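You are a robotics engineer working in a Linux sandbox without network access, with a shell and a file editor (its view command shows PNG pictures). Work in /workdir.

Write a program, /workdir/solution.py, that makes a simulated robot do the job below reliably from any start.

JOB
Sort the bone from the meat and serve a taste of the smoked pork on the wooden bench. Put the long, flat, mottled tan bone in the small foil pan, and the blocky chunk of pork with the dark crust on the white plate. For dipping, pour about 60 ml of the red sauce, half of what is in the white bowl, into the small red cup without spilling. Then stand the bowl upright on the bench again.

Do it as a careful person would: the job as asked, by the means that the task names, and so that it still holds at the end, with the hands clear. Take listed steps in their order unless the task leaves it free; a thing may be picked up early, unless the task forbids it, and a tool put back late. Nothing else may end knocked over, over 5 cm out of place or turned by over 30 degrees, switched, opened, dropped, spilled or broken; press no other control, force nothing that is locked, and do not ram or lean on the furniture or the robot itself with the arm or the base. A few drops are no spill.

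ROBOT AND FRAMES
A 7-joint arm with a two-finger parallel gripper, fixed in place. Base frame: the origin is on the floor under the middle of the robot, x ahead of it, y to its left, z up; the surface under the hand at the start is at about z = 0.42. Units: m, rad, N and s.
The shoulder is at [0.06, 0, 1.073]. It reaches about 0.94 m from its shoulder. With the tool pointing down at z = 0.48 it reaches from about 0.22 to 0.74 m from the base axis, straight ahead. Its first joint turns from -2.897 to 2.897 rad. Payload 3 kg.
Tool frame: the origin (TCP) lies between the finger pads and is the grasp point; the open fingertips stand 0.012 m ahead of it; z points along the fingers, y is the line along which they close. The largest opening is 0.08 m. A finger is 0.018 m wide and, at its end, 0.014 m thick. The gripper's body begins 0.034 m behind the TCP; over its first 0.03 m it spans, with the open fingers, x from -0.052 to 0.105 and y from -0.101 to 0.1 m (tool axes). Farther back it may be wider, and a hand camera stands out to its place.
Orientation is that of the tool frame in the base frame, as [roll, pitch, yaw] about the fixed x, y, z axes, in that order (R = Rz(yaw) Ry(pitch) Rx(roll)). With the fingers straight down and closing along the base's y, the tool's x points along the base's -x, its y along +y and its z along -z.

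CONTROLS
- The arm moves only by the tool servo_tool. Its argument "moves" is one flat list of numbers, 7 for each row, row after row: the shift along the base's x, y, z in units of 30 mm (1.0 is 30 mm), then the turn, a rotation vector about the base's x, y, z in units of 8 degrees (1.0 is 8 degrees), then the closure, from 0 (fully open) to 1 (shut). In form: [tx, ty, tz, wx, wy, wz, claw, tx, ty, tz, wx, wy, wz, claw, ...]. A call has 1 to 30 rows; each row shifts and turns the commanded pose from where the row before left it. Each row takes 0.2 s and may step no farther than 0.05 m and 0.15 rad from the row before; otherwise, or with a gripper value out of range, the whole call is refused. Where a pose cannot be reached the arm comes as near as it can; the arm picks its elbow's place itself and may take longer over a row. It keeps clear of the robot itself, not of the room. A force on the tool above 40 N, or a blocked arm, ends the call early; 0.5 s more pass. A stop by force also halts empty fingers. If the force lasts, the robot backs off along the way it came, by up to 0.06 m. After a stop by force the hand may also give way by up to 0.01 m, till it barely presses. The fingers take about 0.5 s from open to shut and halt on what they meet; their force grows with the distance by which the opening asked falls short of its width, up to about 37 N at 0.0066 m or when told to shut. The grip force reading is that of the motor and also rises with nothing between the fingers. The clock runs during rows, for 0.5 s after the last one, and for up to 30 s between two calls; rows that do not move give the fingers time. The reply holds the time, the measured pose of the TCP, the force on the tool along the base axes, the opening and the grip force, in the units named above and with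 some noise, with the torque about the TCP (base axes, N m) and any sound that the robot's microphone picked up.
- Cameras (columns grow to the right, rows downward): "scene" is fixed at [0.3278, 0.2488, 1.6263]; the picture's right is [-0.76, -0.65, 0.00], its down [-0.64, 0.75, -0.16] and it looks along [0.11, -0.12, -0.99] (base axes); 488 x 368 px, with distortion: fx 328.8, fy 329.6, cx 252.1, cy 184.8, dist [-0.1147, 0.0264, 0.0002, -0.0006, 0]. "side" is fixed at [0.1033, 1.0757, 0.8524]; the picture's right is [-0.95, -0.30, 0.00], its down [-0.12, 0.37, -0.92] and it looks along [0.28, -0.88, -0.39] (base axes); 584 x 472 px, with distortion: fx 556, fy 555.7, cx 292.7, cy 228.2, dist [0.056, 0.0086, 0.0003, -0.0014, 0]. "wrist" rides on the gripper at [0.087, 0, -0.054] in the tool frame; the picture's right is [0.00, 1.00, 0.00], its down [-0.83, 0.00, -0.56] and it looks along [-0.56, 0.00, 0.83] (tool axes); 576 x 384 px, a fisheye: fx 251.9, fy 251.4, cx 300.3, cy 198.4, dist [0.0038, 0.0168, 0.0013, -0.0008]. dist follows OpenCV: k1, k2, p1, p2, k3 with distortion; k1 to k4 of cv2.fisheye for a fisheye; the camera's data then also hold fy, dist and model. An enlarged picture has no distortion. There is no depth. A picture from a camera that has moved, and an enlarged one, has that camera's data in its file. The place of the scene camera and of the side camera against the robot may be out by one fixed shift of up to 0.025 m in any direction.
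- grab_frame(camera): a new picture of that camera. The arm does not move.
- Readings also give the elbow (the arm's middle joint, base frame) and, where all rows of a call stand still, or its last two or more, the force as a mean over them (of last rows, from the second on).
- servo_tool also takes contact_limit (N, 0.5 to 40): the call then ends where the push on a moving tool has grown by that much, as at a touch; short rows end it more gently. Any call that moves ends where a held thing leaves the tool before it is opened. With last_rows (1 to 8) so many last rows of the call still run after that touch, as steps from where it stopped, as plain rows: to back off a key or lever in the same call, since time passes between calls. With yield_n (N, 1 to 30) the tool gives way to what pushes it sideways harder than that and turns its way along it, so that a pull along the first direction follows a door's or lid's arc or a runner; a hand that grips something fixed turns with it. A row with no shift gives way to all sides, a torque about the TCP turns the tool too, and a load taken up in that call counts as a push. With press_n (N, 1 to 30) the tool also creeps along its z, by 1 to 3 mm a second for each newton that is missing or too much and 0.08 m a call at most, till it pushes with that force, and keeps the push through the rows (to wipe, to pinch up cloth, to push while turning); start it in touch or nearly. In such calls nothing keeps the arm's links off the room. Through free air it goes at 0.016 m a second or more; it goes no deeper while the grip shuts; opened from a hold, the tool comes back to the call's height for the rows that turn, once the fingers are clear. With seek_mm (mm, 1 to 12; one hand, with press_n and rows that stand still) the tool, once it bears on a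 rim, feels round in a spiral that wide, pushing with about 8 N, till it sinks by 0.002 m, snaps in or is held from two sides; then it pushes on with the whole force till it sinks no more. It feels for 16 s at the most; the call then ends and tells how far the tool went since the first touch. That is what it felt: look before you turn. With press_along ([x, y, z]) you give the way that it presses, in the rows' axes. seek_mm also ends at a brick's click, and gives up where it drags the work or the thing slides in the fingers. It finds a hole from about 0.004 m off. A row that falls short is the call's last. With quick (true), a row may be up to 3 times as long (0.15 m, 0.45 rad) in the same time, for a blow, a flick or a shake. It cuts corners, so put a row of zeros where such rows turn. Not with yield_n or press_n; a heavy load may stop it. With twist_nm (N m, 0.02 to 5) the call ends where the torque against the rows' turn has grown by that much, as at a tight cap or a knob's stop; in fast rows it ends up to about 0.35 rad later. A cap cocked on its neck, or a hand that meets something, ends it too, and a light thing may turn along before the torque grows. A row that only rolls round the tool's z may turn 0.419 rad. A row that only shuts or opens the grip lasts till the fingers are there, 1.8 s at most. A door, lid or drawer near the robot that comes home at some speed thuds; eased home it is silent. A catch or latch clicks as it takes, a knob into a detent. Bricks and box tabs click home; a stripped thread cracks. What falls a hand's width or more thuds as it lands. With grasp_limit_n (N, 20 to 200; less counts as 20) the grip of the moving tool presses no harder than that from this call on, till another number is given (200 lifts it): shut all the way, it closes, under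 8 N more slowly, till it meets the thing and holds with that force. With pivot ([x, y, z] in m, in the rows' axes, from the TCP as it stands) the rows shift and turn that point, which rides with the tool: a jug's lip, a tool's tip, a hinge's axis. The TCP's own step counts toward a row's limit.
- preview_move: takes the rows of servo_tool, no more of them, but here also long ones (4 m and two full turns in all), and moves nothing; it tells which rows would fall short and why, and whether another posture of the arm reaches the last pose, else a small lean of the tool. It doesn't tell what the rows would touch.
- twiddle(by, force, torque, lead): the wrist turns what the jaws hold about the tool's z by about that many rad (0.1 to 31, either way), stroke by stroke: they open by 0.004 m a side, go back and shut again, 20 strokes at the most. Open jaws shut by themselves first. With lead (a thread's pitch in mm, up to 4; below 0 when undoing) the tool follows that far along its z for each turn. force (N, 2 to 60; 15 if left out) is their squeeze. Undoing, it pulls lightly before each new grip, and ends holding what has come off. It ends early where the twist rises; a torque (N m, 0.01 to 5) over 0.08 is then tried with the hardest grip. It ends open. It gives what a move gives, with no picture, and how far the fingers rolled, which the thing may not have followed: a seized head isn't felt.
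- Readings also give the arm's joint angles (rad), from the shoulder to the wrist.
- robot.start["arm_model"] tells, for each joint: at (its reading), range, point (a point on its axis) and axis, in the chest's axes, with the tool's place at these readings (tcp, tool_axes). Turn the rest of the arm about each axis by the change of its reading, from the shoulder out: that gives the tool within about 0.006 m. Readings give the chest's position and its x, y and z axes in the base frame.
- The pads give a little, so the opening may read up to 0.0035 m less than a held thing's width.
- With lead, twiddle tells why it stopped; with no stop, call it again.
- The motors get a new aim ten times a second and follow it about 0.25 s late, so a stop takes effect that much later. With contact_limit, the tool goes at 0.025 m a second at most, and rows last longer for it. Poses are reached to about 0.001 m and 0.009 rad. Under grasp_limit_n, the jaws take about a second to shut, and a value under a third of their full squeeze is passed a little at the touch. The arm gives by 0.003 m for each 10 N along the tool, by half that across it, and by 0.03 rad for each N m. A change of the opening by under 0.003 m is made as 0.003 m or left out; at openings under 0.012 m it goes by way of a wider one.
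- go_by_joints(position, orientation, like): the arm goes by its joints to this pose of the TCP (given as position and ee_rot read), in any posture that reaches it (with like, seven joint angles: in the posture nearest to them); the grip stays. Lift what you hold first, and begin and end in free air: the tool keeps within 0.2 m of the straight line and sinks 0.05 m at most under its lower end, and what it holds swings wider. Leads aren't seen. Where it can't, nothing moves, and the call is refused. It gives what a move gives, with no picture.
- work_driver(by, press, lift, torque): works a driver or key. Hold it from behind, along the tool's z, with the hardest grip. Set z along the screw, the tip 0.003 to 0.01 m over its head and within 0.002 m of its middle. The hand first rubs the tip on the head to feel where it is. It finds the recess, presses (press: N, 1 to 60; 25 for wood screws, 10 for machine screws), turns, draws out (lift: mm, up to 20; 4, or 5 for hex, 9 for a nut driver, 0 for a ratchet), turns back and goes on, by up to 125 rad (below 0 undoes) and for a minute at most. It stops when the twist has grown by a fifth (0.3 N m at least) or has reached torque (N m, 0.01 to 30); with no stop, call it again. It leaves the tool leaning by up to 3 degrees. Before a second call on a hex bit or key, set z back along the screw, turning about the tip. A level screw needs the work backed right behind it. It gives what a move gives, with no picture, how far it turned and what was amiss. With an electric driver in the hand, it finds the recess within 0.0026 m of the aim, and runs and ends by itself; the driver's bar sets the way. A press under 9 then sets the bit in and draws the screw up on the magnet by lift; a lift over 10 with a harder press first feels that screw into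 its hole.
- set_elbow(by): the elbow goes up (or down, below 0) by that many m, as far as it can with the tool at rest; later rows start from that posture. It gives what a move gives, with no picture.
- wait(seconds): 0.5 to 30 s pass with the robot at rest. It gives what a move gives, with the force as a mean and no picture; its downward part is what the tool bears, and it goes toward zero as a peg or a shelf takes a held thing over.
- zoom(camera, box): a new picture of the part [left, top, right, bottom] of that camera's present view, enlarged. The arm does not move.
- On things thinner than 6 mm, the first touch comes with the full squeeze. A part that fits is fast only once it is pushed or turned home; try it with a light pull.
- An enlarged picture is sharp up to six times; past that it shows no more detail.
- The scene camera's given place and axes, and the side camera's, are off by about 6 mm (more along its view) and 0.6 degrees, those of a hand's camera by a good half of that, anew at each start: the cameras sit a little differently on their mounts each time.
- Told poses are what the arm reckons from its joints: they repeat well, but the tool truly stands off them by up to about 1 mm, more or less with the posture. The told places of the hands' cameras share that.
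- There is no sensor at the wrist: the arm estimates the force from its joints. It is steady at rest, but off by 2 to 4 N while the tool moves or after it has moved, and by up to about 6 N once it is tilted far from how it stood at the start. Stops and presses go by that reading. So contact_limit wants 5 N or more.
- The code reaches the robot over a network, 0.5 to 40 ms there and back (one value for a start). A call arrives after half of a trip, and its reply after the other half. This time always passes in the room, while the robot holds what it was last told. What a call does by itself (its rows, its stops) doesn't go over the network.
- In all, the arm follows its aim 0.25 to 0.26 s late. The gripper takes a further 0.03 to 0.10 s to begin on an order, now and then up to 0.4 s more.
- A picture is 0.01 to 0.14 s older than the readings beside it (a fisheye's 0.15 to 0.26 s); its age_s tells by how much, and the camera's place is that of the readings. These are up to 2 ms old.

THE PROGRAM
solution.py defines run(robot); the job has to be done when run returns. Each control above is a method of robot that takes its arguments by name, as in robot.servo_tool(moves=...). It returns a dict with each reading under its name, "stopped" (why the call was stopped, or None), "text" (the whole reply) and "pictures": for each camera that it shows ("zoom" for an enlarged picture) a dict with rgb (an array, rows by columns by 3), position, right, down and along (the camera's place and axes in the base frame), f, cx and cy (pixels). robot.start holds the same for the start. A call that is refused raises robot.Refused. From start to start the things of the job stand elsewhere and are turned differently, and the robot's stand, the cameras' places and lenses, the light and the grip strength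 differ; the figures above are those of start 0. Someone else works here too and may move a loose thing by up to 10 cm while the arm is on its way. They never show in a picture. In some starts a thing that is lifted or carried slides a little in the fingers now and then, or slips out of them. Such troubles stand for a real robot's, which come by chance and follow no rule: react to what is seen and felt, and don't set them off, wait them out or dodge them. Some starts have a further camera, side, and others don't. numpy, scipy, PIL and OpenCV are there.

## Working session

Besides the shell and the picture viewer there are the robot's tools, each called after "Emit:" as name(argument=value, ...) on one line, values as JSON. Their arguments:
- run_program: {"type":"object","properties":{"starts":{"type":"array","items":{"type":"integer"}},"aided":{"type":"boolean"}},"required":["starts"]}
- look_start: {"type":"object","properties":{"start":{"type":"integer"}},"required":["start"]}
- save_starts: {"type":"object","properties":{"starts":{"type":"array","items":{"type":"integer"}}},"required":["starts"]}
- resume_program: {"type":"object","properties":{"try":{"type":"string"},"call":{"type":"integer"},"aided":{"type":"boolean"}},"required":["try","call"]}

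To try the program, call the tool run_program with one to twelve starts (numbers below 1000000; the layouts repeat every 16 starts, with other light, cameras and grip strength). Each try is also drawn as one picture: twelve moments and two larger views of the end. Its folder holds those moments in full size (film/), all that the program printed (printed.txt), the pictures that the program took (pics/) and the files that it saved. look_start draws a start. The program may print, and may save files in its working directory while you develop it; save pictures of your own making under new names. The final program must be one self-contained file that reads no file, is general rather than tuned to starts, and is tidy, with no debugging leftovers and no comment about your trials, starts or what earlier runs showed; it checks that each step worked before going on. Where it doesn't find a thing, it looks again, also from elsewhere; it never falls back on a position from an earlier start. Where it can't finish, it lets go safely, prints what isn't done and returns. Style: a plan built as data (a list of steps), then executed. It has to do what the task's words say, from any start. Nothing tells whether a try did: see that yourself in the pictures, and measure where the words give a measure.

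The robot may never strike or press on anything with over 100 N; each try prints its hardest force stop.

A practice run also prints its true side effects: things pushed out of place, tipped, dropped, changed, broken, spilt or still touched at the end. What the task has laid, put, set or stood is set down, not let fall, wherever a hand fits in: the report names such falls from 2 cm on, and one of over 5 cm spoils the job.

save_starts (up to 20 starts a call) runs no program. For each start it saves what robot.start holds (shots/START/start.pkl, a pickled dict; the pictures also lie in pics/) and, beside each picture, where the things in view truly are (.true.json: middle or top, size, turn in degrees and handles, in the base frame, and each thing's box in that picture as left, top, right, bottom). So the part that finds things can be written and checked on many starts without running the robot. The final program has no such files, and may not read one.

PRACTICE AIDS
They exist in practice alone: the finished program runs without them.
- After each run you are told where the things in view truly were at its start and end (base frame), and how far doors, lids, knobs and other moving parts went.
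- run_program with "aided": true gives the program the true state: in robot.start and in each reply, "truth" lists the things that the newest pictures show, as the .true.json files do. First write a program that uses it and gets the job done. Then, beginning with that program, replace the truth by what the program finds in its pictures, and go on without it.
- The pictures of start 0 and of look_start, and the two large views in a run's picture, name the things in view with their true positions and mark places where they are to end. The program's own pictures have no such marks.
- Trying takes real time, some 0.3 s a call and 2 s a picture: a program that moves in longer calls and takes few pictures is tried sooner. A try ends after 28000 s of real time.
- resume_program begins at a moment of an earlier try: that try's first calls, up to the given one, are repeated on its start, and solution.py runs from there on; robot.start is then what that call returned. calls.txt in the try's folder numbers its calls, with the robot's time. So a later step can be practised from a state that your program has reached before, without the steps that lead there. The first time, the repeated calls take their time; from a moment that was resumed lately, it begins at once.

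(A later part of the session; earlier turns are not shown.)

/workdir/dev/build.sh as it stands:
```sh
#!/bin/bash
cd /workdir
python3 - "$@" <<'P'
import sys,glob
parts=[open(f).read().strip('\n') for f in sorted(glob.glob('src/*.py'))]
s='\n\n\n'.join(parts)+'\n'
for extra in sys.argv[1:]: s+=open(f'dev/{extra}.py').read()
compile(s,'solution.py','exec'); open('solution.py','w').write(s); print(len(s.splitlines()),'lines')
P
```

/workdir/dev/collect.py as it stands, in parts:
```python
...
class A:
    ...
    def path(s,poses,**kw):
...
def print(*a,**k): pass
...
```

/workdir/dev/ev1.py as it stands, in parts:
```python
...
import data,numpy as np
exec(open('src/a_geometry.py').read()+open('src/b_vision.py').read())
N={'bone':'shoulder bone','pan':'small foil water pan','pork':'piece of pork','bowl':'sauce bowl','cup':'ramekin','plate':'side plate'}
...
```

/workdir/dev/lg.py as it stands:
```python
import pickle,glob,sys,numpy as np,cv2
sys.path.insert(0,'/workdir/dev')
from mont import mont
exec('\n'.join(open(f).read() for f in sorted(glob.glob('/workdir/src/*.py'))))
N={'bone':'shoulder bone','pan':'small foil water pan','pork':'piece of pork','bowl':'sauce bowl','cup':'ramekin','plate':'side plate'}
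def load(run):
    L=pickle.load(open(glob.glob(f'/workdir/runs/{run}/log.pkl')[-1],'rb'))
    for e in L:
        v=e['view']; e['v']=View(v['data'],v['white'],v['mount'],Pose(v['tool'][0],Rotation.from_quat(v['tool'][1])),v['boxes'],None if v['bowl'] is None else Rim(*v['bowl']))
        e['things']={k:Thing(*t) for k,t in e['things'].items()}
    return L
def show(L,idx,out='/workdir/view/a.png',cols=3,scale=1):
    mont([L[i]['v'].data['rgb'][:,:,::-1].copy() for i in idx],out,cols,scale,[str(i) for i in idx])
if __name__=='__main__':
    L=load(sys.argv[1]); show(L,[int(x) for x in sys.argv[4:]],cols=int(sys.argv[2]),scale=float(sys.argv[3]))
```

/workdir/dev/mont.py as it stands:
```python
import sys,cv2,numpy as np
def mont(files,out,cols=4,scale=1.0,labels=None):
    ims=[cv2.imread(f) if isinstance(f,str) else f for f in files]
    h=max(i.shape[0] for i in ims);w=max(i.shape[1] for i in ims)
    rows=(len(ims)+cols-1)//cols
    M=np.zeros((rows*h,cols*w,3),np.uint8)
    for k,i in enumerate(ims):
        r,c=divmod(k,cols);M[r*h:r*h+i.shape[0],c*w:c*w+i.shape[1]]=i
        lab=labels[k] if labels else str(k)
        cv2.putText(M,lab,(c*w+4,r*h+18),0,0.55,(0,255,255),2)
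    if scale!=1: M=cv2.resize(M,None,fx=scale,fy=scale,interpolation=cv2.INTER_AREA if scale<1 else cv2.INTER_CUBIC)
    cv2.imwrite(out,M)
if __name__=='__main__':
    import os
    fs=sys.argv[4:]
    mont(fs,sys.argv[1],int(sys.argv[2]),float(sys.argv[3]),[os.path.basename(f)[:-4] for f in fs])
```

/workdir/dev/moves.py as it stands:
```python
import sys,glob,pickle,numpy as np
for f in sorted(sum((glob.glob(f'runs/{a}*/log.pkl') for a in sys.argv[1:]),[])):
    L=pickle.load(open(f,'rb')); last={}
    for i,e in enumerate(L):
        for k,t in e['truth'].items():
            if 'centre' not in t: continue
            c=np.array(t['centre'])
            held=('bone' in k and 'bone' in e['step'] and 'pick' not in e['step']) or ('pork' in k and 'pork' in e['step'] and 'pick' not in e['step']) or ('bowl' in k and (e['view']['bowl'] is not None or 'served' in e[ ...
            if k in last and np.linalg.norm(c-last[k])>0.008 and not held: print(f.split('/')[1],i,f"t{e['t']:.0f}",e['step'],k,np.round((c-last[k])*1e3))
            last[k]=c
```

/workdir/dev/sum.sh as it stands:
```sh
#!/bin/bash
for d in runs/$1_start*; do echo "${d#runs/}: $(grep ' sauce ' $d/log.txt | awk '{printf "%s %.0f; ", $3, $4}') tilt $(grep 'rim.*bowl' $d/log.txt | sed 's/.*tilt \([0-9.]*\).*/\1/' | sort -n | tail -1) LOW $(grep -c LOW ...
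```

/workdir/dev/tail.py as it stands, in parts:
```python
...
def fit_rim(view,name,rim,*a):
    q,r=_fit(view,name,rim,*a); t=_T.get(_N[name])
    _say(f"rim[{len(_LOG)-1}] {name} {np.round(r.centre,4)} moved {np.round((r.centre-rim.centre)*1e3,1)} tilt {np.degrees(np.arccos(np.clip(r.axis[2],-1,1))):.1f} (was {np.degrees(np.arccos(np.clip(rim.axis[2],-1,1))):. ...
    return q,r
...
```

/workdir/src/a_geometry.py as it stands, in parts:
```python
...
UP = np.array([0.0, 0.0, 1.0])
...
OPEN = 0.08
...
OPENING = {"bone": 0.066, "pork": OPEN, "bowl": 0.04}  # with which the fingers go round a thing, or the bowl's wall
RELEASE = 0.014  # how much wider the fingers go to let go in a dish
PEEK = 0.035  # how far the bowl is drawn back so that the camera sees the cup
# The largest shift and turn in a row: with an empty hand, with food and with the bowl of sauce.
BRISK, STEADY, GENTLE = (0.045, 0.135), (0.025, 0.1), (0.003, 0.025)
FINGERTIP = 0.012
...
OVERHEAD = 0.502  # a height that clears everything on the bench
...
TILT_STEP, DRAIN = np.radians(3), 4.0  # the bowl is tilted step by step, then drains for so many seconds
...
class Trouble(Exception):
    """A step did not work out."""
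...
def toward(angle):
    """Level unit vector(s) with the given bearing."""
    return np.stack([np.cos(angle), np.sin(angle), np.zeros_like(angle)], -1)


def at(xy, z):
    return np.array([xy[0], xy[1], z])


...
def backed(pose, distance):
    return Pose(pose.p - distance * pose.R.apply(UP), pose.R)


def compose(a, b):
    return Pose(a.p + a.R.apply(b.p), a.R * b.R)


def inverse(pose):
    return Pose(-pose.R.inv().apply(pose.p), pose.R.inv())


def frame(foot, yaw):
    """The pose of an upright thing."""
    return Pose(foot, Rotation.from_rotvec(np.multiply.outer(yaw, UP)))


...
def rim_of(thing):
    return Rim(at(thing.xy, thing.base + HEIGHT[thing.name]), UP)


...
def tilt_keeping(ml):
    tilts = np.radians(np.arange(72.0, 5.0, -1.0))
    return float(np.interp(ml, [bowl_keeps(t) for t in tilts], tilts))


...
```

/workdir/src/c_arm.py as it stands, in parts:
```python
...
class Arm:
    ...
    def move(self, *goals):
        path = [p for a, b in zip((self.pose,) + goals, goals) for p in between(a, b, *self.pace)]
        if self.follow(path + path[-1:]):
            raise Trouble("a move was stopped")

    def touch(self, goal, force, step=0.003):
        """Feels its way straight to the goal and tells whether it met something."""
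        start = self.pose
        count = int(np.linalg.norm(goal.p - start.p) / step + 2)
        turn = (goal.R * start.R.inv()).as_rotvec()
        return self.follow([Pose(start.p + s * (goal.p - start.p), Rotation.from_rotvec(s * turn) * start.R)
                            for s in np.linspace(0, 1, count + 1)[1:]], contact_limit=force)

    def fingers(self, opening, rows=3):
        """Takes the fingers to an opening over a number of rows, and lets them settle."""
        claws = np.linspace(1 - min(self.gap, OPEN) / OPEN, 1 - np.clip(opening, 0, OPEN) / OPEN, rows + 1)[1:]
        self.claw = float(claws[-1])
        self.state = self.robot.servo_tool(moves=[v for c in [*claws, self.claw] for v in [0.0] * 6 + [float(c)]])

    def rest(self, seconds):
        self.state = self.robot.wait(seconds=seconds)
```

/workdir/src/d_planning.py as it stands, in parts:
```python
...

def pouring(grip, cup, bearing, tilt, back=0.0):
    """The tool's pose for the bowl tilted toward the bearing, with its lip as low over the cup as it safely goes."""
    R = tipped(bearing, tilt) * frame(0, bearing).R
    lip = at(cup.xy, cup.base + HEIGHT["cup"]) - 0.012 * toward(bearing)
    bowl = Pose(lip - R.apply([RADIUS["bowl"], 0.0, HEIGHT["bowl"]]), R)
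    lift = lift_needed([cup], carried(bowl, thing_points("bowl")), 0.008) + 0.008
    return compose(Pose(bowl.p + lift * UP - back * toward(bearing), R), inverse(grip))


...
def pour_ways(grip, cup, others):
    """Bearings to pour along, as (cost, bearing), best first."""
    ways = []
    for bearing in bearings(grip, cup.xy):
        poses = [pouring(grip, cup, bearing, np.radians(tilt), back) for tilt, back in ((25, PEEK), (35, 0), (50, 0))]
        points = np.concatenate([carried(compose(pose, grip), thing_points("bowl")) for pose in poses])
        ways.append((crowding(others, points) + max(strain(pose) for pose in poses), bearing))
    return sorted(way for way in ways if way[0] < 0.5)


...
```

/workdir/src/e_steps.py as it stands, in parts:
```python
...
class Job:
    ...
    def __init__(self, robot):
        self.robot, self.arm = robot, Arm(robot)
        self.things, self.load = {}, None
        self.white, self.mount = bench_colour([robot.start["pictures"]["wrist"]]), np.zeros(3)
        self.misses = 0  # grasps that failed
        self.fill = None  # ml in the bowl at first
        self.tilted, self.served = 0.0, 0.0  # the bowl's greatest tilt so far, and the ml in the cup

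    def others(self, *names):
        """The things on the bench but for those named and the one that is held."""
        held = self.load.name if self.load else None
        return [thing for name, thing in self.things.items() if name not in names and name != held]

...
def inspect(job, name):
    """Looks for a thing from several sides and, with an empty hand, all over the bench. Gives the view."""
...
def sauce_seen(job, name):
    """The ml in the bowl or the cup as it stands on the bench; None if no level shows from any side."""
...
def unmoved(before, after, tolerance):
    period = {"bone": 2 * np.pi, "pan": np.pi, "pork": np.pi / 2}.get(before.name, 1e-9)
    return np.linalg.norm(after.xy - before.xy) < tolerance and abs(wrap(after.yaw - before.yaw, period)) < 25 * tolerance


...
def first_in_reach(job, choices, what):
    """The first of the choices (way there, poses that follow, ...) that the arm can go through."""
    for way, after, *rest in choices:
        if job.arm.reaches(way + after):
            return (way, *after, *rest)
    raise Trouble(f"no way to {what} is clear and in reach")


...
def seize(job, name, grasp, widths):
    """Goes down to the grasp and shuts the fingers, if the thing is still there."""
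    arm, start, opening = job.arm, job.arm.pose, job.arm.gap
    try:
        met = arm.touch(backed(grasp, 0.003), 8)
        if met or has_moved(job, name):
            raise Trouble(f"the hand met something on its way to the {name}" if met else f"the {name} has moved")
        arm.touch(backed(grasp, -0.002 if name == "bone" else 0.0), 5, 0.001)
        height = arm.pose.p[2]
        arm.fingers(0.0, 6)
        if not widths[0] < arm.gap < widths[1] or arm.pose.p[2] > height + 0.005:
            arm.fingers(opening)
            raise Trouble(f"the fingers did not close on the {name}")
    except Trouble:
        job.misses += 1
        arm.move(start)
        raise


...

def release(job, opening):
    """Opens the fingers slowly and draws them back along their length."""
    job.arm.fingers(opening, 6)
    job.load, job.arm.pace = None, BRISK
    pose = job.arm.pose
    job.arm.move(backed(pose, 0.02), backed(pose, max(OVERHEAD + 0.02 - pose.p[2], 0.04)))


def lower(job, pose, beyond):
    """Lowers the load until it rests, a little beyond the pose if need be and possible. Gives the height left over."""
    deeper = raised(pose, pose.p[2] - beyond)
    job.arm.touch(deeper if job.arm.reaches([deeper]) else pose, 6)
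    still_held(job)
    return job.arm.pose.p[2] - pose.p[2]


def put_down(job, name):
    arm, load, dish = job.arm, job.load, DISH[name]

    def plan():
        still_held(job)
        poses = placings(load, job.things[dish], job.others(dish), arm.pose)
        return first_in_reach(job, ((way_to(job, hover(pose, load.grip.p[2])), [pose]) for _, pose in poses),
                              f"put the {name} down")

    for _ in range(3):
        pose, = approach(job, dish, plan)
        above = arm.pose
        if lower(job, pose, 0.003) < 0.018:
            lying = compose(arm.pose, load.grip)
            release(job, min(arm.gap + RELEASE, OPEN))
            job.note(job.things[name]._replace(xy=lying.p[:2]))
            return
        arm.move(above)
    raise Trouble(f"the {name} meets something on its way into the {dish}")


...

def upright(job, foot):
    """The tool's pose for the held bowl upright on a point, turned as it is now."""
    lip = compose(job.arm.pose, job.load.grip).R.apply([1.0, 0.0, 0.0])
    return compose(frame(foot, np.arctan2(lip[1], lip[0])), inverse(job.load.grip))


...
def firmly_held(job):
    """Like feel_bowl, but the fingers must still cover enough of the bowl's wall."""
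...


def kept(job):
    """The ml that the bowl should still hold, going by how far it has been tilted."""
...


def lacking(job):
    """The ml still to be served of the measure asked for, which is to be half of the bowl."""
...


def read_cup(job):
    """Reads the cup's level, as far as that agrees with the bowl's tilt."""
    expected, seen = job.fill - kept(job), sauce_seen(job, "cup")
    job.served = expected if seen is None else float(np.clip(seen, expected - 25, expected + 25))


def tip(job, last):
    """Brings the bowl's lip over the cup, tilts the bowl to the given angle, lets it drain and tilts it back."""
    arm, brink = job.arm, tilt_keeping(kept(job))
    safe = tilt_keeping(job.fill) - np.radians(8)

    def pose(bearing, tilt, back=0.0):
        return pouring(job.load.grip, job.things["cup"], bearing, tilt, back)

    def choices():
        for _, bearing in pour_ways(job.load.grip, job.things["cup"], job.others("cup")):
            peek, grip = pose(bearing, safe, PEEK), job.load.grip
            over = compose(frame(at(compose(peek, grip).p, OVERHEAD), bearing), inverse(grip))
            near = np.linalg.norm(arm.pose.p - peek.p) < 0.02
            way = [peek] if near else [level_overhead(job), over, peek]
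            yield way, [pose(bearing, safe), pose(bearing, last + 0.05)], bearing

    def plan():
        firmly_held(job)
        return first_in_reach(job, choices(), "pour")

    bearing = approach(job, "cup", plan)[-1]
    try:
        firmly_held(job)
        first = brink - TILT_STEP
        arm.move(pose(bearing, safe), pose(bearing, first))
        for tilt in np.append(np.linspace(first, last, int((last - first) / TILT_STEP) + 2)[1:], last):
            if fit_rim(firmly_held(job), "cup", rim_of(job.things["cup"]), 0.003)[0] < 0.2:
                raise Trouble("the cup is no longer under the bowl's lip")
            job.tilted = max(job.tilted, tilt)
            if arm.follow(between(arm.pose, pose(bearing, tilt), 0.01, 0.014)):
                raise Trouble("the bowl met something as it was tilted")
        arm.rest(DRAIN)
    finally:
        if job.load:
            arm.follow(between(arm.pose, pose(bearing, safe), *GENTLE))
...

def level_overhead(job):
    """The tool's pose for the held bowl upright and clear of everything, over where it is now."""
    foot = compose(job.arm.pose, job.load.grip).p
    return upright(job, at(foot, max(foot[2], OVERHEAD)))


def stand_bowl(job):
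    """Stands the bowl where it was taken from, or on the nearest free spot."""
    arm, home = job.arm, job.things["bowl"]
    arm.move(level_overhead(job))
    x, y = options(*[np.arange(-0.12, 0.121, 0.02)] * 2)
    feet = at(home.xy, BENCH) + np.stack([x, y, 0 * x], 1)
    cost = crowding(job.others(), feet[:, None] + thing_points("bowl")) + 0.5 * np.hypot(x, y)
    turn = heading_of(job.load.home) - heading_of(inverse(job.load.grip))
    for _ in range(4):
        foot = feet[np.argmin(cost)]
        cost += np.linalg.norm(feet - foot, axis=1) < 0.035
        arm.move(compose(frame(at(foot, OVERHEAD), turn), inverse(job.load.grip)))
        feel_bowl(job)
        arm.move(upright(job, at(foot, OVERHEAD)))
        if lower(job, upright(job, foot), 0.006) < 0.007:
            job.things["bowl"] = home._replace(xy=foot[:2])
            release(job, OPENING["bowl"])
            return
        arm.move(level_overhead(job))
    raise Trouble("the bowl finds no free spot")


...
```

```bash
cd /workdir && python3 - <<'E'
def sub(f,a,b):
    s=open(f).read(); assert s.count(a)==1,(f,a,s.count(a)); open(f,'w').write(s.replace(a,b))
A,C,D,E='src/a_geometry.py','src/c_arm.py','src/d_planning.py','src/e_steps.py'
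sub(A,"PEEK = 0.035  # how far the bowl is drawn back so that the camera sees the cup\n","")
sub(D,"def pouring(grip, cup, bearing, tilt, back=0.0):","def pouring(grip, cup, bearing, tilt):")
sub(D,"bowl.p + lift * UP - back * toward(bearing)","bowl.p + lift * UP")
sub(D,"np.radians(tilt), back) for tilt, back in ((25, PEEK), (35, 0), (50, 0))]","np.radians(tilt)) for tilt in (22, 35, 50)]")
s=open(E).read()
i,j=s.index("def read_cup"),s.index("def level_overhead")
s=s[:i]+'''def read_cup(job):
    """Looks at the cup and reads its level, as far as that agrees with the bowl's tilt."""
    if not job.tilted:
        inspect(job, "cup")
        return
    expected, seen = job.fill - kept(job), sauce_seen(job, "cup")
    job.served = expected if seen is None else float(np.clip(seen, expected - 25, expected + 25))


def cup_under_lip(job, view):
    """Whether the cup's rim shows past the bowl where it should; less is asked each time that it had not moved after all."""
    rim = rim_of(job.things["cup"])
    fit, seen = fit_rim(view, "cup", rim, [0.002, 0.002, 0.0005])
    return fit > 0.38 - 0.12 * job.false_alarms and np.linalg.norm(seen.centre - rim.centre) < 0.01 + 0.005 * job.false_alarms


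def tip(job, last):
    """Tilts the bowl over the cup to the given angle, lets it drain and tilts it back. Tells whether the cup stayed under it."""
    arm, first = job.arm, tilt_keeping(kept(job)) - TILT_STEP
    safe = tilt_keeping(job.fill) - np.radians(8)

    def pose(bearing, tilt):
        return pouring(job.load.grip, job.things["cup"], bearing, tilt)

    def choices():
        for _, bearing in pour_ways(job.load.grip, job.things["cup"], job.others("cup")):
            foot = compose(pose(bearing, safe), job.load.grip).p
            yield [level_overhead(job), holding(job, at(foot, OVERHEAD), bearing)], [pose(bearing, safe), pose(bearing, last + 0.05)], bearing

    firmly_held(job)
    way, *_, bearing = first_in_reach(job, choices(), "pour")
    arm.move(*way)
    firmly_held(job)
    try:
        arm.move(pose(bearing, safe))
        for tilt in [first, *np.linspace(first, last, int((last - first) / TILT_STEP) + 2)[1:], last]:
            if not cup_under_lip(job, firmly_held(job)):
                return False
            job.tilted = max(job.tilted, tilt)
            arm.move(pose(bearing, tilt))
        arm.rest(DRAIN)
        return True
    finally:
        if job.load:
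            arm.move(pose(bearing, safe))
            arm.move(level_overhead(job))


def pour(job):
    """Pours in rounds, each for most of what the cup still lacks, and looks at the cup between them."""
    read_cup(job)
    for _ in range(7):
        if lacking(job) < 4:
            return
        cup = job.things["cup"]
        stayed = tip(job, tilt_keeping(kept(job) - min(2 + lacking(job), 11 + 0.5 * lacking(job))))
        read_cup(job)
        job.false_alarms += not stayed and unmoved(cup, job.things["cup"], 0.005)
    raise Trouble("too little sauce comes out")


'''+s[j:]
open(E,'w').write(s)
sub(E,'''def upright(job, foot):
    """The tool's pose for the held bowl upright on a point, turned as it is now."""
    lip = compose(job.arm.pose, job.load.grip).R.apply([1.0, 0.0, 0.0])
    return compose(frame(foot, np.arctan2(lip[1], lip[0])), inverse(job.load.grip))
''','''def upright(job, foot, bearing=None):
    """The tool's pose for the held bowl upright on a point, with its lip toward the bearing or as it is now."""
    lip = compose(job.arm.pose, job.load.grip).R.apply([1.0, 0.0, 0.0])
    return compose(frame(foot, np.arctan2(lip[1], lip[0]) if bearing is None else bearing), inverse(job.load.grip))
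''')
sub(E,"holding(job, at(foot, OVERHEAD), bearing)","upright(job, at(foot, OVERHEAD), bearing)")
sub(E,"arm.move(compose(frame(at(foot, OVERHEAD), turn), inverse(job.load.grip)))","arm.move(upright(job, at(foot, OVERHEAD), turn))")
sub(E,"        self.misses = 0  # grasps that failed\n","        self.misses, self.false_alarms = 0, 0  # grasps that failed; times that the cup only seemed to have moved\n")
E
dev/build.sh tail
```

```text
1306 lines
```

```bash
cd /workdir && python3 - <<'E'
def sub(f,a,b):
    s=open(f).read(); assert s.count(a)==1,(f,a,s.count(a)); open(f,'w').write(s.replace(a,b))
A,C,D,E='src/a_geometry.py','src/c_arm.py','src/d_planning.py','src/e_steps.py'
sub(A,"(0.003, 0.025)","(0.003, 0.016)")
sub(E,"""    firmly_held(job)
    try:
        arm.move(pose(bearing, safe))
        for tilt in [first, *np.linspace(first, last, int((last - first) / TILT_STEP) + 2)[1:], last]:
""","""    try:
        for tilt in (safe, first):
            firmly_held(job)
            arm.move(pose(bearing, tilt))
        for tilt in [*np.linspace(first, last, int((last - first) / TILT_STEP) + 2)[1:], last]:
""")
E
dev/build.sh tail
```

```text
1307 lines
```

Emit:
run_program(starts=[56,57,58,59,60,61,62,63], aided=true)

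```text
start 56: the program ran to its end; ended at 423 s after 178 calls; force stops 0; side effects: none; picture: runs/021_start56/film.png
truly, at the start (base frame, m): shoulder bone middle [0.41, 0.389, 0.426], turned -4.0 degrees; small foil water pan middle [0.63, 0.372, 0.445], turned -90.0 degrees; piece of pork middle [0.629, 0.143, 0.447], turned -42.0 degrees; side plate middle [0.432, -0.29, 0.43], turned -70.0 degrees; sauce bowl middle [0.444, 0.236, 0.451], turned -84.0 degrees; ramekin middle [0.398, 0.021, 0.443], turned -42.0 degrees; right deck bench top [0.54, -0.1, 0.42], turned -90.0 degrees
truly, at the end (base frame, m): shoulder bone middle [0.631, 0.369, 0.43], turned 84.0 degrees; small foil water pan middle [0.63, 0.372, 0.445], turned -90.0 degrees; piece of pork middle [0.431, -0.29, 0.453], turned -129.0 degrees; side plate middle [0.432, -0.29, 0.43], turned -70.0 degrees; sauce bowl middle [0.444, 0.235, 0.451], turned -86.0 degrees; ramekin middle [0.398, 0.021, 0.443], turned -42.0 degrees; right deck bench top [0.54, -0.1, 0.42], turned -90.0 degrees
About 62 ml of sauce are in the cup.
The job is done.

start 57: the program ran to its end; ended at 420 s after 174 calls; force stops 0; side effects: none; picture: runs/021_start57/film.png
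truly, at the start (base frame, m): shoulder bone middle [0.355, 0.303, 0.426], turned 13.0 degrees; small foil water pan middle [0.58, 0.368, 0.445], turned -90.0 degrees; piece of pork middle [0.623, 0.056, 0.447], turned 49.0 degrees; side plate middle [0.384, -0.342, 0.43], turned 31.0 degrees; sauce bowl middle [0.417, 0.145, 0.451], turned 72.0 degrees; ramekin middle [0.486, -0.051, 0.443], turned -125.0 degrees; right deck bench top [0.49, -0.15, 0.42], turned -90.0 degrees
truly, at the end (base frame, m): shoulder bone middle [0.58, 0.376, 0.43], turned 88.0 degrees; small foil water pan middle [0.58, 0.368, 0.445], turned -90.0 degrees; piece of pork middle [0.385, -0.348, 0.453], turned 44.0 degrees; side plate middle [0.384, -0.342, 0.43], turned 31.0 degrees; sauce bowl middle [0.419, 0.143, 0.451], turned 73.0 degrees; ramekin middle [0.486, -0.051, 0.443], turned -125.0 degrees; right deck bench top [0.49, -0.15, 0.42], turned -90.0 degrees
About 54 ml of sauce are in the cup.
The job is done.

start 58: the program ran to its end; ended at 446 s after 201 calls; force stops 1, the hardest at 40 N; side effects: none; picture: runs/021_start58/film.png
truly, at the start (base frame, m): shoulder bone middle [0.568, 0.03, 0.426], turned -45.0 degrees; small foil water pan middle [0.709, -0.111, 0.445], turned -135.0 degrees; piece of pork middle [0.58, -0.211, 0.447], turned 138.0 degrees; side plate middle [0.194, -0.436, 0.43], turned -115.0 degrees; sauce bowl middle [0.429, -0.089, 0.451], turned 39.0 degrees; ramekin middle [0.33, -0.267, 0.443], turned 93.0 degrees; right deck bench top [0.24, -0.453, 0.42], turned -135.0 degrees
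truly, at the end (base frame, m): shoulder bone middle [0.71, -0.102, 0.43], turned -121.0 degrees; small foil water pan middle [0.709, -0.111, 0.445], turned -135.0 degrees; piece of pork middle [0.197, -0.44, 0.453], turned 18.0 degrees; side plate middle [0.194, -0.436, 0.43], turned -115.0 degrees; sauce bowl middle [0.431, -0.093, 0.451], turned 37.0 degrees; ramekin middle [0.33, -0.267, 0.443], turned 93.0 degrees; right deck bench top [0.24, -0.453, 0.42], turned -135.0 degrees
About 62 ml of sauce are in the cup.
The job is done.

start 59: the program ran to its end; ended at 455 s after 182 calls; force stops 0; side effects: none; picture: runs/021_start59/film.png
truly, at the start (base frame, m): shoulder bone middle [0.336, 0.272, 0.426], turned -175.0 degrees; small foil water pan middle [0.619, 0.328, 0.445], turned 179.0 degrees; piece of pork middle [0.591, 0.147, 0.447], turned -129.0 degrees; side plate middle [0.591, -0.333, 0.43], turned -60.0 degrees; sauce bowl middle [0.447, 0.062, 0.451], turned 97.0 degrees; ramekin middle [0.337, -0.269, 0.443], turned -17.0 degrees; right deck bench top [0.49, 0.05, 0.42], turned -90.0 degrees
truly, at the end (base frame, m): shoulder bone middle [0.622, 0.327, 0.43], turned -179.0 degrees; small foil water pan middle [0.619, 0.328, 0.445], turned 179.0 degrees; piece of pork middle [0.593, -0.336, 0.453], turned 148.0 degrees; side plate middle [0.591, -0.333, 0.43], turned -60.0 degrees; sauce bowl middle [0.448, 0.06, 0.451], turned 86.0 degrees; ramekin middle [0.337, -0.269, 0.443], turned -17.0 degrees; right deck bench top [0.49, 0.05, 0.42], turned -90.0 degrees
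About 54 ml of sauce are in the cup.
The job is done.

start 60: the program ran to its end; ended at 513 s after 202 calls; force stops 0; side effects: pork right bone was dropped, not set down; shoulder bone was let fall 6 cm into its place; picture: runs/021_start60/film.png
truly, at the start (base frame, m): shoulder bone middle [0.393, 0.121, 0.426], turned 123.0 degrees; small foil water pan middle [0.59, 0.118, 0.445], turned -7.0 degrees; piece of pork middle [0.629, -0.08, 0.447], turned -79.0 degrees; side plate middle [0.44, -0.484, 0.43], turned 76.0 degrees; sauce bowl middle [0.466, -0.149, 0.451], turned -177.0 degrees; ramekin middle [0.402, -0.294, 0.443], turned -79.0 degrees; right deck bench top [0.54, -0.15, 0.42], turned -90.0 degrees
truly, at the end (base frame, m): shoulder bone middle [0.572, 0.105, 0.43], turned -170.0 degrees; small foil water pan middle [0.59, 0.118, 0.445], turned -7.0 degrees; piece of pork middle [0.44, -0.484, 0.453], turned -140.0 degrees; side plate middle [0.44, -0.484, 0.43], turned 76.0 degrees; sauce bowl middle [0.466, -0.15, 0.451], turned -171.0 degrees; ramekin middle [0.402, -0.294, 0.443], turned -79.0 degrees; right deck bench top [0.54, -0.15, 0.42], turned -90.0 degrees
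About 59 ml of sauce are in the cup.
The job is done.

start 61: the program ran to its end; ended at 401 s after 184 calls; force stops 0; side effects: none; picture: runs/021_start61/film.png
truly, at the start (base frame, m): shoulder bone middle [0.453, 0.403, 0.426], turned -99.0 degrees; small foil water pan middle [0.614, 0.324, 0.445], turned -85.0 degrees; piece of pork middle [0.696, -0.115, 0.447], turned 82.0 degrees; side plate middle [0.43, -0.244, 0.43], turned -89.0 degrees; sauce bowl middle [0.415, 0.122, 0.451], turned -176.0 degrees; ramekin middle [0.583, 0.027, 0.443], turned -11.0 degrees; right deck bench top [0.54, 0.1, 0.42], turned -90.0 degrees
truly, at the end (base frame, m): shoulder bone middle [0.613, 0.332, 0.43], turned 102.0 degrees; small foil water pan middle [0.614, 0.324, 0.445], turned -85.0 degrees; piece of pork middle [0.433, -0.247, 0.453], turned 61.0 degrees; side plate middle [0.43, -0.244, 0.43], turned -89.0 degrees; sauce bowl middle [0.415, 0.125, 0.451], turned -176.0 degrees; ramekin middle [0.583, 0.027, 0.443], turned -11.0 degrees; right deck bench top [0.54, 0.1, 0.42], turned -90.0 degrees
About 57 ml of sauce are in the cup.
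The job is done.

start 62: the program ran to its end; ended at 439 s after 182 calls; force stops 0; side effects: none; picture: runs/021_start62/film.png
truly, at the start (base frame, m): shoulder bone middle [0.38, 0.436, 0.426], turned 0.0 degrees; small foil water pan middle [0.623, 0.351, 0.445], turned -92.0 degrees; piece of pork middle [0.566, 0.142, 0.447], turned -117.0 degrees; side plate middle [0.539, -0.22, 0.43], turned -27.0 degrees; sauce bowl middle [0.359, 0.177, 0.451], turned -73.0 degrees; ramekin middle [0.58, 0.038, 0.443], turned 179.0 degrees; right deck bench top [0.49, -0.15, 0.42], turned -90.0 degrees
truly, at the end (base frame, m): shoulder bone middle [0.627, 0.35, 0.43], turned 63.0 degrees; small foil water pan middle [0.623, 0.351, 0.445], turned -92.0 degrees; piece of pork middle [0.54, -0.22, 0.453], turned 155.0 degrees; side plate middle [0.539, -0.22, 0.43], turned -27.0 degrees; sauce bowl middle [0.362, 0.176, 0.451], turned -72.0 degrees; ramekin middle [0.58, 0.038, 0.443], turned 179.0 degrees; right deck bench top [0.49, -0.15, 0.42], turned -90.0 degrees
About 59 ml of sauce are in the cup.
The job is done.

start 63: the program ran to its end; ended at 398 s after 169 calls; force stops 0; side effects: none; picture: runs/021_start63/film.png
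truly, at the start (base frame, m): shoulder bone middle [0.357, 0.25, 0.426], turned 148.0 degrees; small foil water pan middle [0.633, 0.303, 0.445], turned -82.0 degrees; piece of pork middle [0.641, 0.053, 0.447], turned 149.0 degrees; side plate middle [0.523, -0.462, 0.43], turned 32.0 degrees; sauce bowl middle [0.394, 0.049, 0.451], turned -180.0 degrees; ramekin middle [0.433, -0.197, 0.443], turned -30.0 degrees; right deck bench top [0.49, -0.15, 0.42], turned -90.0 degrees
truly, at the end (base frame, m): shoulder bone middle [0.632, 0.306, 0.43], turned -82.0 degrees; small foil water pan middle [0.633, 0.303, 0.445], turned -82.0 degrees; piece of pork middle [0.523, -0.464, 0.453], turned 135.0 degrees; side plate middle [0.523, -0.462, 0.43], turned 32.0 degrees; sauce bowl middle [0.393, 0.049, 0.451], turned -172.0 degrees; ramekin middle [0.433, -0.197, 0.443], turned -30.0 degrees; right deck bench top [0.49, -0.15, 0.42], turned -90.0 degrees
About 57 ml of sauce are in the cup.
The job is done.
```

```bash
cd /workdir && dev/sum.sh 021; python3 dev/moves.py 021; awk '/== pick_up \(.bone/{f=1} /== pick_up \(.pork/{f=0} f' runs/021_start60/log.txt | cut -c1-170; echo; grep -B4 -A3 "passed its" runs/021_start58/log.txt | cut -c1-220
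```

```text
021_start56: bowl 116; cup 41; cup 65; bowl 45; cup 62;  tilt 43.4 LOW 2 prev 0 mincup 0.59 
021_start57: bowl 113; cup 46; cup 58; bowl 50; cup 54;  tilt 42.2 LOW 1 prev 0 mincup 0.57 
021_start58: bowl 116; cup 41; cup 64; bowl 49; cup 62;  tilt 43.1 LOW 1 prev 0 mincup 0.68 
021_start59: bowl 113; cup 49; cup 58; bowl 54; cup 54;  tilt 41.5 LOW 0 prev 0 mincup 0.69 
021_start60: bowl 113; cup 47; cup 62; bowl 50; cup 59;  tilt 41.7 LOW 1 prev 0 mincup 0.68 
021_start61: bowl 113; cup 44; cup 59; bowl 52; cup 57;  tilt 43.3 LOW 0 prev 0 mincup 0.53 
021_start62: bowl 113; cup 43; cup 62; bowl 50; cup 59;  tilt 42.8 LOW 1 prev 0 mincup 0.56 
021_start63: bowl 116; cup 21; cup 56; bowl 50; cup 57;  tilt 42.3 LOW 1 prev 0 mincup 0.55 
021_start62 21 t97 pick_up('pork',) piece of pork [50. -2.  0.]
  34.9 == pick_up ('bone',)
   #19 t39.0 n17 p[0.3937, 0.1187, 0.6097] e[-3.14, 0.002, -2.803] F[-1.4, 0.0, 0.5] gap0.08 0.1  []
  39.0 see[10] bone r0.12 [0.392 0.118] 124 s0.85 z0.610 err 3/+1
   #21 t42.0 n9 p[0.59, 0.1154, 0.61] e[3.14, -0.002, -2.927] F[0.7, -1.7, 0.9] gap0.08 0.0  []
  42.0 see[11] pan r0.12 [0.589 0.118] 173 s0.46 z0.610 err 1/-0
   #24 t49.0 n15 p[0.3696, 0.1516, 0.5138] e[-3.14, 0.0, 2.17] F[-1.1, -2.4, 0.8] gap0.08 0.0  []
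  49.0 see[12] bone r0.12 [0.392 0.122] 122 s0.84 z0.514 err 1/-1
   #27 t53.4 n2 p[0.3704, 0.1559, 0.5138] e[-3.14, 0.0, 2.124] F[-0.7, -2.4, 1.0] gap0.08 0.1  []
  53.4 see[13] bone r0.12 [0.392 0.122] 122 s0.85 z0.514 err 1/-1
  53.4 see[14] bone r0.03 [0.392 0.122] 122 s0.84 z0.514 err 1/-1
   #30 t55.9 n2 p[0.3705, 0.1559, 0.5139] e[3.142, 0.0, 2.124] F[-0.9, -2.1, 1.2] gap0.0661 0.1  []
   #31 t62.0 n28 p[0.3705, 0.1552, 0.4356] e[-3.14, 0.0, 2.132] F[-0.1, -0.5, 1.1] gap0.0661 0.1  []
  62.0 see[15] bone r0.1 [0.389 0.125] 122 s0.79 z0.436 err 6/-1
   #33 t64.6 n7 p[0.3707, 0.156, 0.4327] e[-3.142, 0.0, 2.132] F[-0.5, -0.7, 1.7] gap0.0661 0.0 stopped in row 7: the force on the tool changed by as much as was asked; t
   #34 t90.8 n7 p[0.3708, 0.1558, 0.4332] e[3.141, 0.004, 2.124] F[-0.4, -1.0, 1.4] gap0.0478 33.1  []
   #35 t92.5 n6 p[0.3706, 0.1563, 0.5143] e[3.14, 0.0, 2.126] F[-0.3, -1.2, -0.2] gap0.0478 32.4  []
  92.5 == put_down ('bone',)
   #37 t96.5 n17 p[0.5494, 0.1232, 0.5146] e[3.136, 0.0, 3.009] F[-1.3, -0.4, 0.6] gap0.0478 32.7  []
  96.5 see[16] pan r0.12 [0.591 0.117] 173 s0.59 z0.515 err 1/-0
  96.5 see[17] pan r0.03 [0.591 0.117] 173 s0.58 z0.515 err 1/-0
   #41 t103.6 n25 p[0.5492, 0.1236, 0.445] e[3.141, 0.009, 3.018] F[-0.6, -1.5, 0.7] gap0.0478 33.1  []
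   #42 t106.6 n7 p[0.5497, 0.1229, 0.4449] e[3.14, 0.003, 3.019] F[-0.2, -2.1, 1.1] gap0.0629 0.0  []
   #43 t107.9 n4 p[0.5492, 0.1231, 0.5227] e[3.14, 0.005, 3.018] F[-0.3, -0.5, -0.1] gap0.0629 0.0  []
 107.9 == lies_in_dish ('bone',)
   #44 t109.8 n7 p[0.5913, 0.1172, 0.6098] e[-3.14, 0.005, -2.923] F[-1.4, 0.0, -0.1] gap0.0629 0.0  []
 109.8 see[18] pan r0.12 [0.589 0.117] 173 s0.43 z0.610 err 1/-0
 109.8 see[18] bone r0.12 [0.555 0.103] 190 s0.63 z0.610 err 17/+0

  50.7 see[14] bone r0.03 [0.564 0.033] 316 s0.78 z0.514 err 5/+1
   #29 t53.3 n2 p[0.592, 0.0025, 0.5138] e[3.138, -0.007, 2.34] F[1.4, 2.0, 1.9] gap0.066 0.1  []
   #30 t59.4 n28 p[0.5921, 0.002, 0.435] e[-3.133, -0.003, 2.339] F[1.8, 1.7, 1.9] gap0.066 0.0  []
  59.4 see[15] bone r0.1 [0.554 0.041] 316 s0.67 z0.435 err 18/+1
   #32 t62.1 n7 p[0.5926, 0.0023, 0.4324] e[-3.14, 0.0, 2.34] F[2.4, 0.6, 0.3] gap0.066 0.2 stopped in row 7: the force on the tool passed its limit at 40 N (the readings are from after the stop); the c []
   #33 t64.8 n7 p[0.5926, 0.0022, 0.4323] e[-3.141, 0.0, 2.34] F[2.2, 0.3, 0.1] gap0.0485 41.0  []
   #34 t66.5 n6 p[0.5928, 0.0021, 0.5142] e[-3.14, 0.0, 2.34] F[-0.8, 2.2, -1.9] gap0.0485 40.3  []
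  66.5 == put_down ('bone',)
```

```bash
cd /workdir && ls runs/021_start60/film; python3 dev/lg.py 021_start60 2 1.2 15 16 18 19; python3 - <<'E'
import sys;sys.path.insert(0,'/workdir/dev')
from lg import *
L=load('021_start60')
for i in (15,16,17,18,19): print(i,L[i]['truth'][N['bone']],np.round(L[i]['v'].tool.p,3))
E
```

```text
00_0s.png
01_35s.png
02_62s.png
03_104s.png
04_123s.png
05_159s.png
06_195s.png
07_251s.png
08_300s.png
09_359s.png
10_453s.png
11_513s.png
15 {'name': 'shoulder bone', 'centre': [0.393, 0.121, 0.426], 'size': [0.136, 0.05, 0.014], 'yaw': 123.0, 'tilt': 4, 'foot_top_z': [0.414, 0.438]} [0.37  0.155 0.436]
16 {'name': 'shoulder bone', 'centre': [0.591, 0.118, 0.507], 'size': [0.136, 0.05, 0.014], 'yaw': 173.0, 'tilt': 4, 'foot_top_z': [0.497, 0.516]} [0.549 0.123 0.515]
17 {'name': 'shoulder bone', 'centre': [0.591, 0.118, 0.507], 'size': [0.136, 0.05, 0.014], 'yaw': 173.0, 'tilt': 4, 'foot_top_z': [0.497, 0.516]} [0.549 0.123 0.515]
18 {'name': 'shoulder bone', 'centre': [0.572, 0.105, 0.43], 'size': [0.136, 0.05, 0.014], 'yaw': -170.0, 'tilt': 5, 'foot_top_z': [0.418, 0.442]} [0.591 0.117 0.61 ]
19 {'name': 'shoulder bone', 'centre': [0.572, 0.105, 0.43], 'size': [0.136, 0.05, 0.014], 'yaw': -170.0, 'tilt': 5, 'foot_top_z': [0.418, 0.442]} [ 0.632 -0.082  0.61 ]
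```

View /workdir/view/a.png

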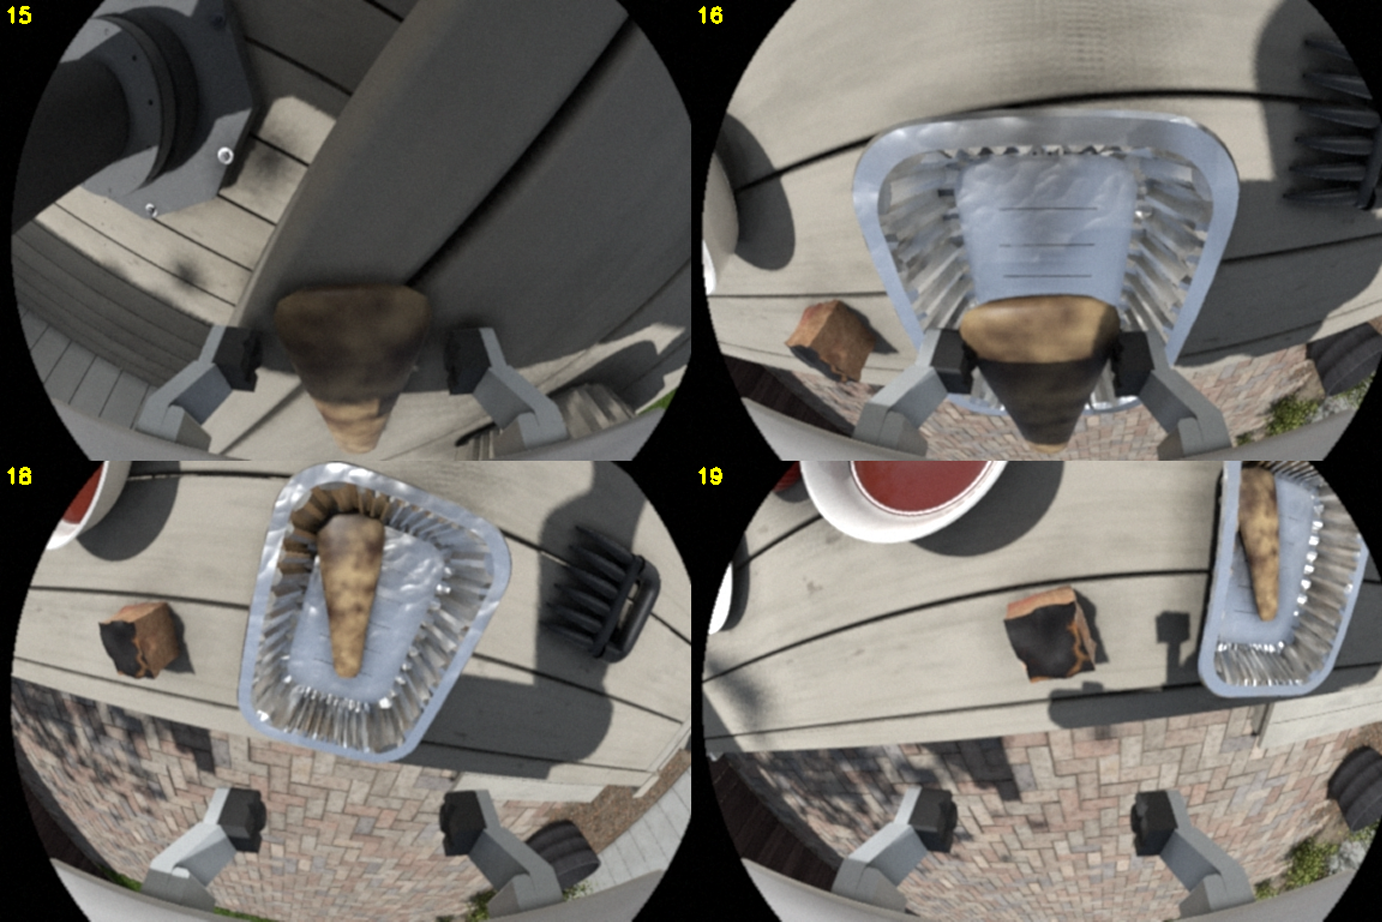

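```bash
cd /workdir && sed -n 38,45p runs/021_start60/calls.txt; cat > dev/exp_rel.py <<'E'


def run(robot):
    arm=Arm(robot); arm.claw=1.0
    def rep(tag):
        o=robot.grab_frame(camera='wrist'); t=[t for t in o['truth'] if t['name']=='shoulder bone']
        if t: print(tag,arm.state['t'],np.round(arm.pose.p,3),t[0]['centre'],t[0]['yaw'],t[0]['tilt'],arm.gap)
    rep('start')
    arm.fingers(arm.gap+RELEASE,6); rep('open')
    pose=arm.pose
    for d in (.01,.02,.04,.06,.08):
        arm.move(backed(pose,d)); rep(d)
E
dev/build.sh exp_rel
```

```text
38 96.5 s grab_frame
39 97.3 s grab_frame
40 98.1 s preview_move
41 103.6 s servo_tool
42 106.6 s servo_tool
43 107.9 s servo_tool
44 109.8 s servo_tool
45 109.8 s grab_frame
1260 lines
```

Emit:
resume_program(try="021_start60", call=41, aided=true)

```text
start 60: the program ran to its end; ended at 111 s after 13 calls; force stops 0; side effects: none; picture: runs/022_start60/film.png
truly, at the start (base frame, m): shoulder bone middle [0.393, 0.121, 0.426], turned 123.0 degrees; small foil water pan middle [0.59, 0.118, 0.445], turned -7.0 degrees; piece of pork middle [0.629, -0.08, 0.447], turned -79.0 degrees; side plate middle [0.44, -0.484, 0.43], turned 76.0 degrees; sauce bowl middle [0.466, -0.149, 0.451], turned -177.0 degrees; ramekin middle [0.402, -0.294, 0.443], turned -79.0 degrees; right deck bench top [0.54, -0.15, 0.42], turned -90.0 degrees
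truly, at the end (base frame, m): shoulder bone middle [0.586, 0.11, 0.43], turned 171.0 degrees; small foil water pan middle [0.59, 0.118, 0.445], turned -7.0 degrees; piece of pork middle [0.629, -0.08, 0.447], turned -79.0 degrees; side plate middle [0.44, -0.484, 0.43], turned 76.0 degrees; sauce bowl middle [0.466, -0.149, 0.451], turned -177.0 degrees; ramekin middle [0.402, -0.294, 0.443], turned -79.0 degrees; right deck bench top [0.54, -0.15, 0.42], turned -90.0 degrees; meat claw middle [0.5, 0.34, 0.431], turned -90.0 degrees
start 103.6 [0.549 0.124 0.445] [0.591, 0.119, 0.437] 174.0 5 0.0478
open 106.8 [0.55  0.123 0.445] [0.59, 0.11, 0.431] 174.0 18 0.0629
0.01 107.7 [0.55  0.124 0.455] [0.589, 0.109, 0.437] 175.0 30 0.0629
0.02 108.7 [0.55  0.123 0.466] [0.586, 0.11, 0.43] 171.0 5 0.0629
0.04 109.6 [0.549 0.123 0.485] [0.586, 0.11, 0.43] 171.0 5 0.0629
0.06 110.5 [0.55  0.123 0.505] [0.586, 0.11, 0.43] 171.0 5 0.0629
0.08 111.4 [0.549 0.124 0.526] [0.586, 0.11, 0.43] 171.0 5 0.0629
```

```bash
cd /workdir && python3 - <<'E'
def sub(f,a,b,n=1):
    s=open(f).read(); assert s.count(a)==n,(f,a,s.count(a)); open(f,'w').write(s.replace(a,b))
A,C,D,E='src/a_geometry.py','src/c_arm.py','src/d_planning.py','src/e_steps.py'
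s=open(E).read()
i,j=s.index("def release"),s.index("def lower")
s=s[:i]+'''def release(job):
    """Opens the fingers a little, eases them back and opens them wider, so that they take nothing along."""
    arm, pose = job.arm, job.arm.pose
    arm.fingers(arm.gap + RELEASE, 6)
    job.load, arm.pace = None, GENTLE
    arm.move(backed(pose, 0.022))
    arm.fingers(arm.gap + 2 * RELEASE)
    arm.pace = BRISK
    arm.move(backed(pose, 0.032), backed(pose, max(OVERHEAD + 0.02 - pose.p[2], 0.05)))


'''+s[j:]
open(E,'w').write(s)
sub(E,"release(job, min(arm.gap + RELEASE, OPEN))","release(job)",2)
sub(E,'release(job, OPENING["bowl"])',"release(job)")
sub(E,'arm.touch(backed(grasp, -0.002 if name == "bone" else 0.0), 5, 0.001)','arm.touch(grasp, 5, 0.0007)')
E
awk '/== pour/{f=1} f' runs/021_start63/log.txt | grep -E "rim.*cup|sauce|rim.*bowl" | awk '{k=$1 $3; if(k!=l)print; l=k}' | cut -c1-125 | head -24
```

```text
 185.4 rim[35] bowl [ 0.4446 -0.1299  0.6253] moved [-0.   0.1 -0.6] tilt 0.3 (was 0.1) q0.70 ([0.446, -0.13, 0.595], 0)
 207.7 rim[36] bowl [ 0.3593 -0.2744  0.5631] moved [-0.5  0.1  0.5] tilt 0.5 (was 0.2) q0.69 ([0.361, -0.275, 0.532], 1)
 217.9 rim[37] bowl [ 0.3783 -0.2561  0.5371] moved [ 0.2 -0.2 -0.9] tilt 24.6 (was 24.9) q0.69 ([0.37, -0.267, 0.509], 24)
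 221.3 rim[38] bowl [ 0.3795 -0.2541  0.5401] moved [ 0.5 -0.1 -0.1] tilt 29.8 (was 29.9) q0.65 ([0.37, -0.266, 0.513], 29)
 221.3 rim[38] cup [ 0.437  -0.1935  0.4604] moved [ 5.   3.5 -5.6] tilt 0.0 (was 0.0) q0.55 ([0.433, -0.197, 0.443], 0)
 223.8 rim[39] bowl [ 0.3805 -0.2517  0.5418] moved [-0.5  0.4 -0.3] tilt 32.1 (was 32.0) q0.59 ([0.371, -0.265, 0.515], 31)
 223.8 rim[39] cup [ 0.432  -0.1955  0.4642] moved [ 0.   1.5 -1.8] tilt 0.0 (was 0.0) q0.57 ([0.433, -0.197, 0.443], 0)
 226.2 rim[40] bowl [ 0.3815 -0.2512  0.5398] moved [ 0.3 -0.2  0. ] tilt 34.4 (was 34.6) q0.60 ([0.371, -0.265, 0.514], 34)
 226.2 rim[40] cup [ 0.4358 -0.1938  0.4612] moved [ 3.8  3.2 -4.8] tilt 0.0 (was 0.0) q0.57 ([0.433, -0.197, 0.443], 0)
 228.7 rim[41] bowl [ 0.3832 -0.2501  0.542 ] moved [-0.3  0.2 -0.4] tilt 36.8 (was 36.4) q0.62 ([0.372, -0.264, 0.517], 36)
 228.7 rim[41] cup [ 0.4384 -0.1925  0.4586] moved [ 6.4  4.5 -7.4] tilt 0.0 (was 0.0) q0.57 ([0.433, -0.197, 0.443], 0)
 265.7 rim[43] cup [ 0.4325 -0.1974  0.4661] moved [-0.5 -0.4  0.1] tilt 0.0 (was 0.0) q0.91 ([0.433, -0.197, 0.443], 0)
 265.7 rim[44] bowl [ 0.453  -0.1329  0.6252] moved [-0.6  0.8 -0.6] tilt 2.9 (was 0.1) q0.67 ([0.456, -0.133, 0.594], 3)
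 288.9 rim[45] bowl [ 0.3624 -0.277   0.5624] moved [-0.4  0.1  0.3] tilt 0.0 (was 0.2) q0.72 ([0.364, -0.277, 0.531], 1)
 299.2 rim[46] bowl [ 0.3803 -0.2575  0.5382] moved [ 0.3 -0.  -0.6] tilt 24.8 (was 24.7) q0.68 ([0.373, -0.268, 0.51], 24)
 303.7 rim[47] bowl [ 0.3838 -0.2533  0.5388] moved [ 0.1 -0.  -0.2] tilt 33.8 (was 33.9) q0.59 ([0.374, -0.267, 0.513], 33)
 303.7 rim[47] cup [ 0.4364 -0.1929  0.4604] moved [ 3.4  4.1 -5.6] tilt 0.0 (was 0.0) q0.58 ([0.433, -0.197, 0.443], 0)
 306.4 rim[48] bowl [ 0.3855 -0.2514  0.5417] moved [ 0.4 -0.   0. ] tilt 36.6 (was 36.8) q0.63 ([0.375, -0.266, 0.517], 36)
 306.4 rim[48] cup [ 0.4332 -0.1953  0.4639] moved [ 0.2  1.7 -2.1] tilt 0.0 (was 0.0) q0.63 ([0.433, -0.197, 0.443], 0)
 309.1 rim[49] bowl [ 0.3868 -0.2494  0.5421] moved [ 0.1  0.  -0.6] tilt 39.3 (was 39.2) q0.65 ([0.375, -0.265, 0.518], 39)
 309.1 rim[49] cup [ 0.4358 -0.1939  0.4611] moved [ 2.8  3.1 -4.9] tilt 0.0 (was 0.0) q0.63 ([0.433, -0.197, 0.443], 0)
 311.8 rim[50] bowl [ 0.3888 -0.2478  0.5445] moved [-0.2  0.   0.7] tilt 42.3 (was 42.4) q0.65 ([0.377, -0.264, 0.521], 42)
 311.8 rim[50] cup [ 0.4338 -0.1955  0.4619] moved [ 0.8  1.5 -4.1] tilt 0.0 (was 0.0) q0.64 ([0.433, -0.197, 0.443], 0)
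 355.9 rim[52] cup [ 0.4327 -0.1975  0.4661] moved [-0.3 -0.5  0.1] tilt 0.0 (was 0.0) q0.91 ([0.433, -0.197, 0.443], 0)
```

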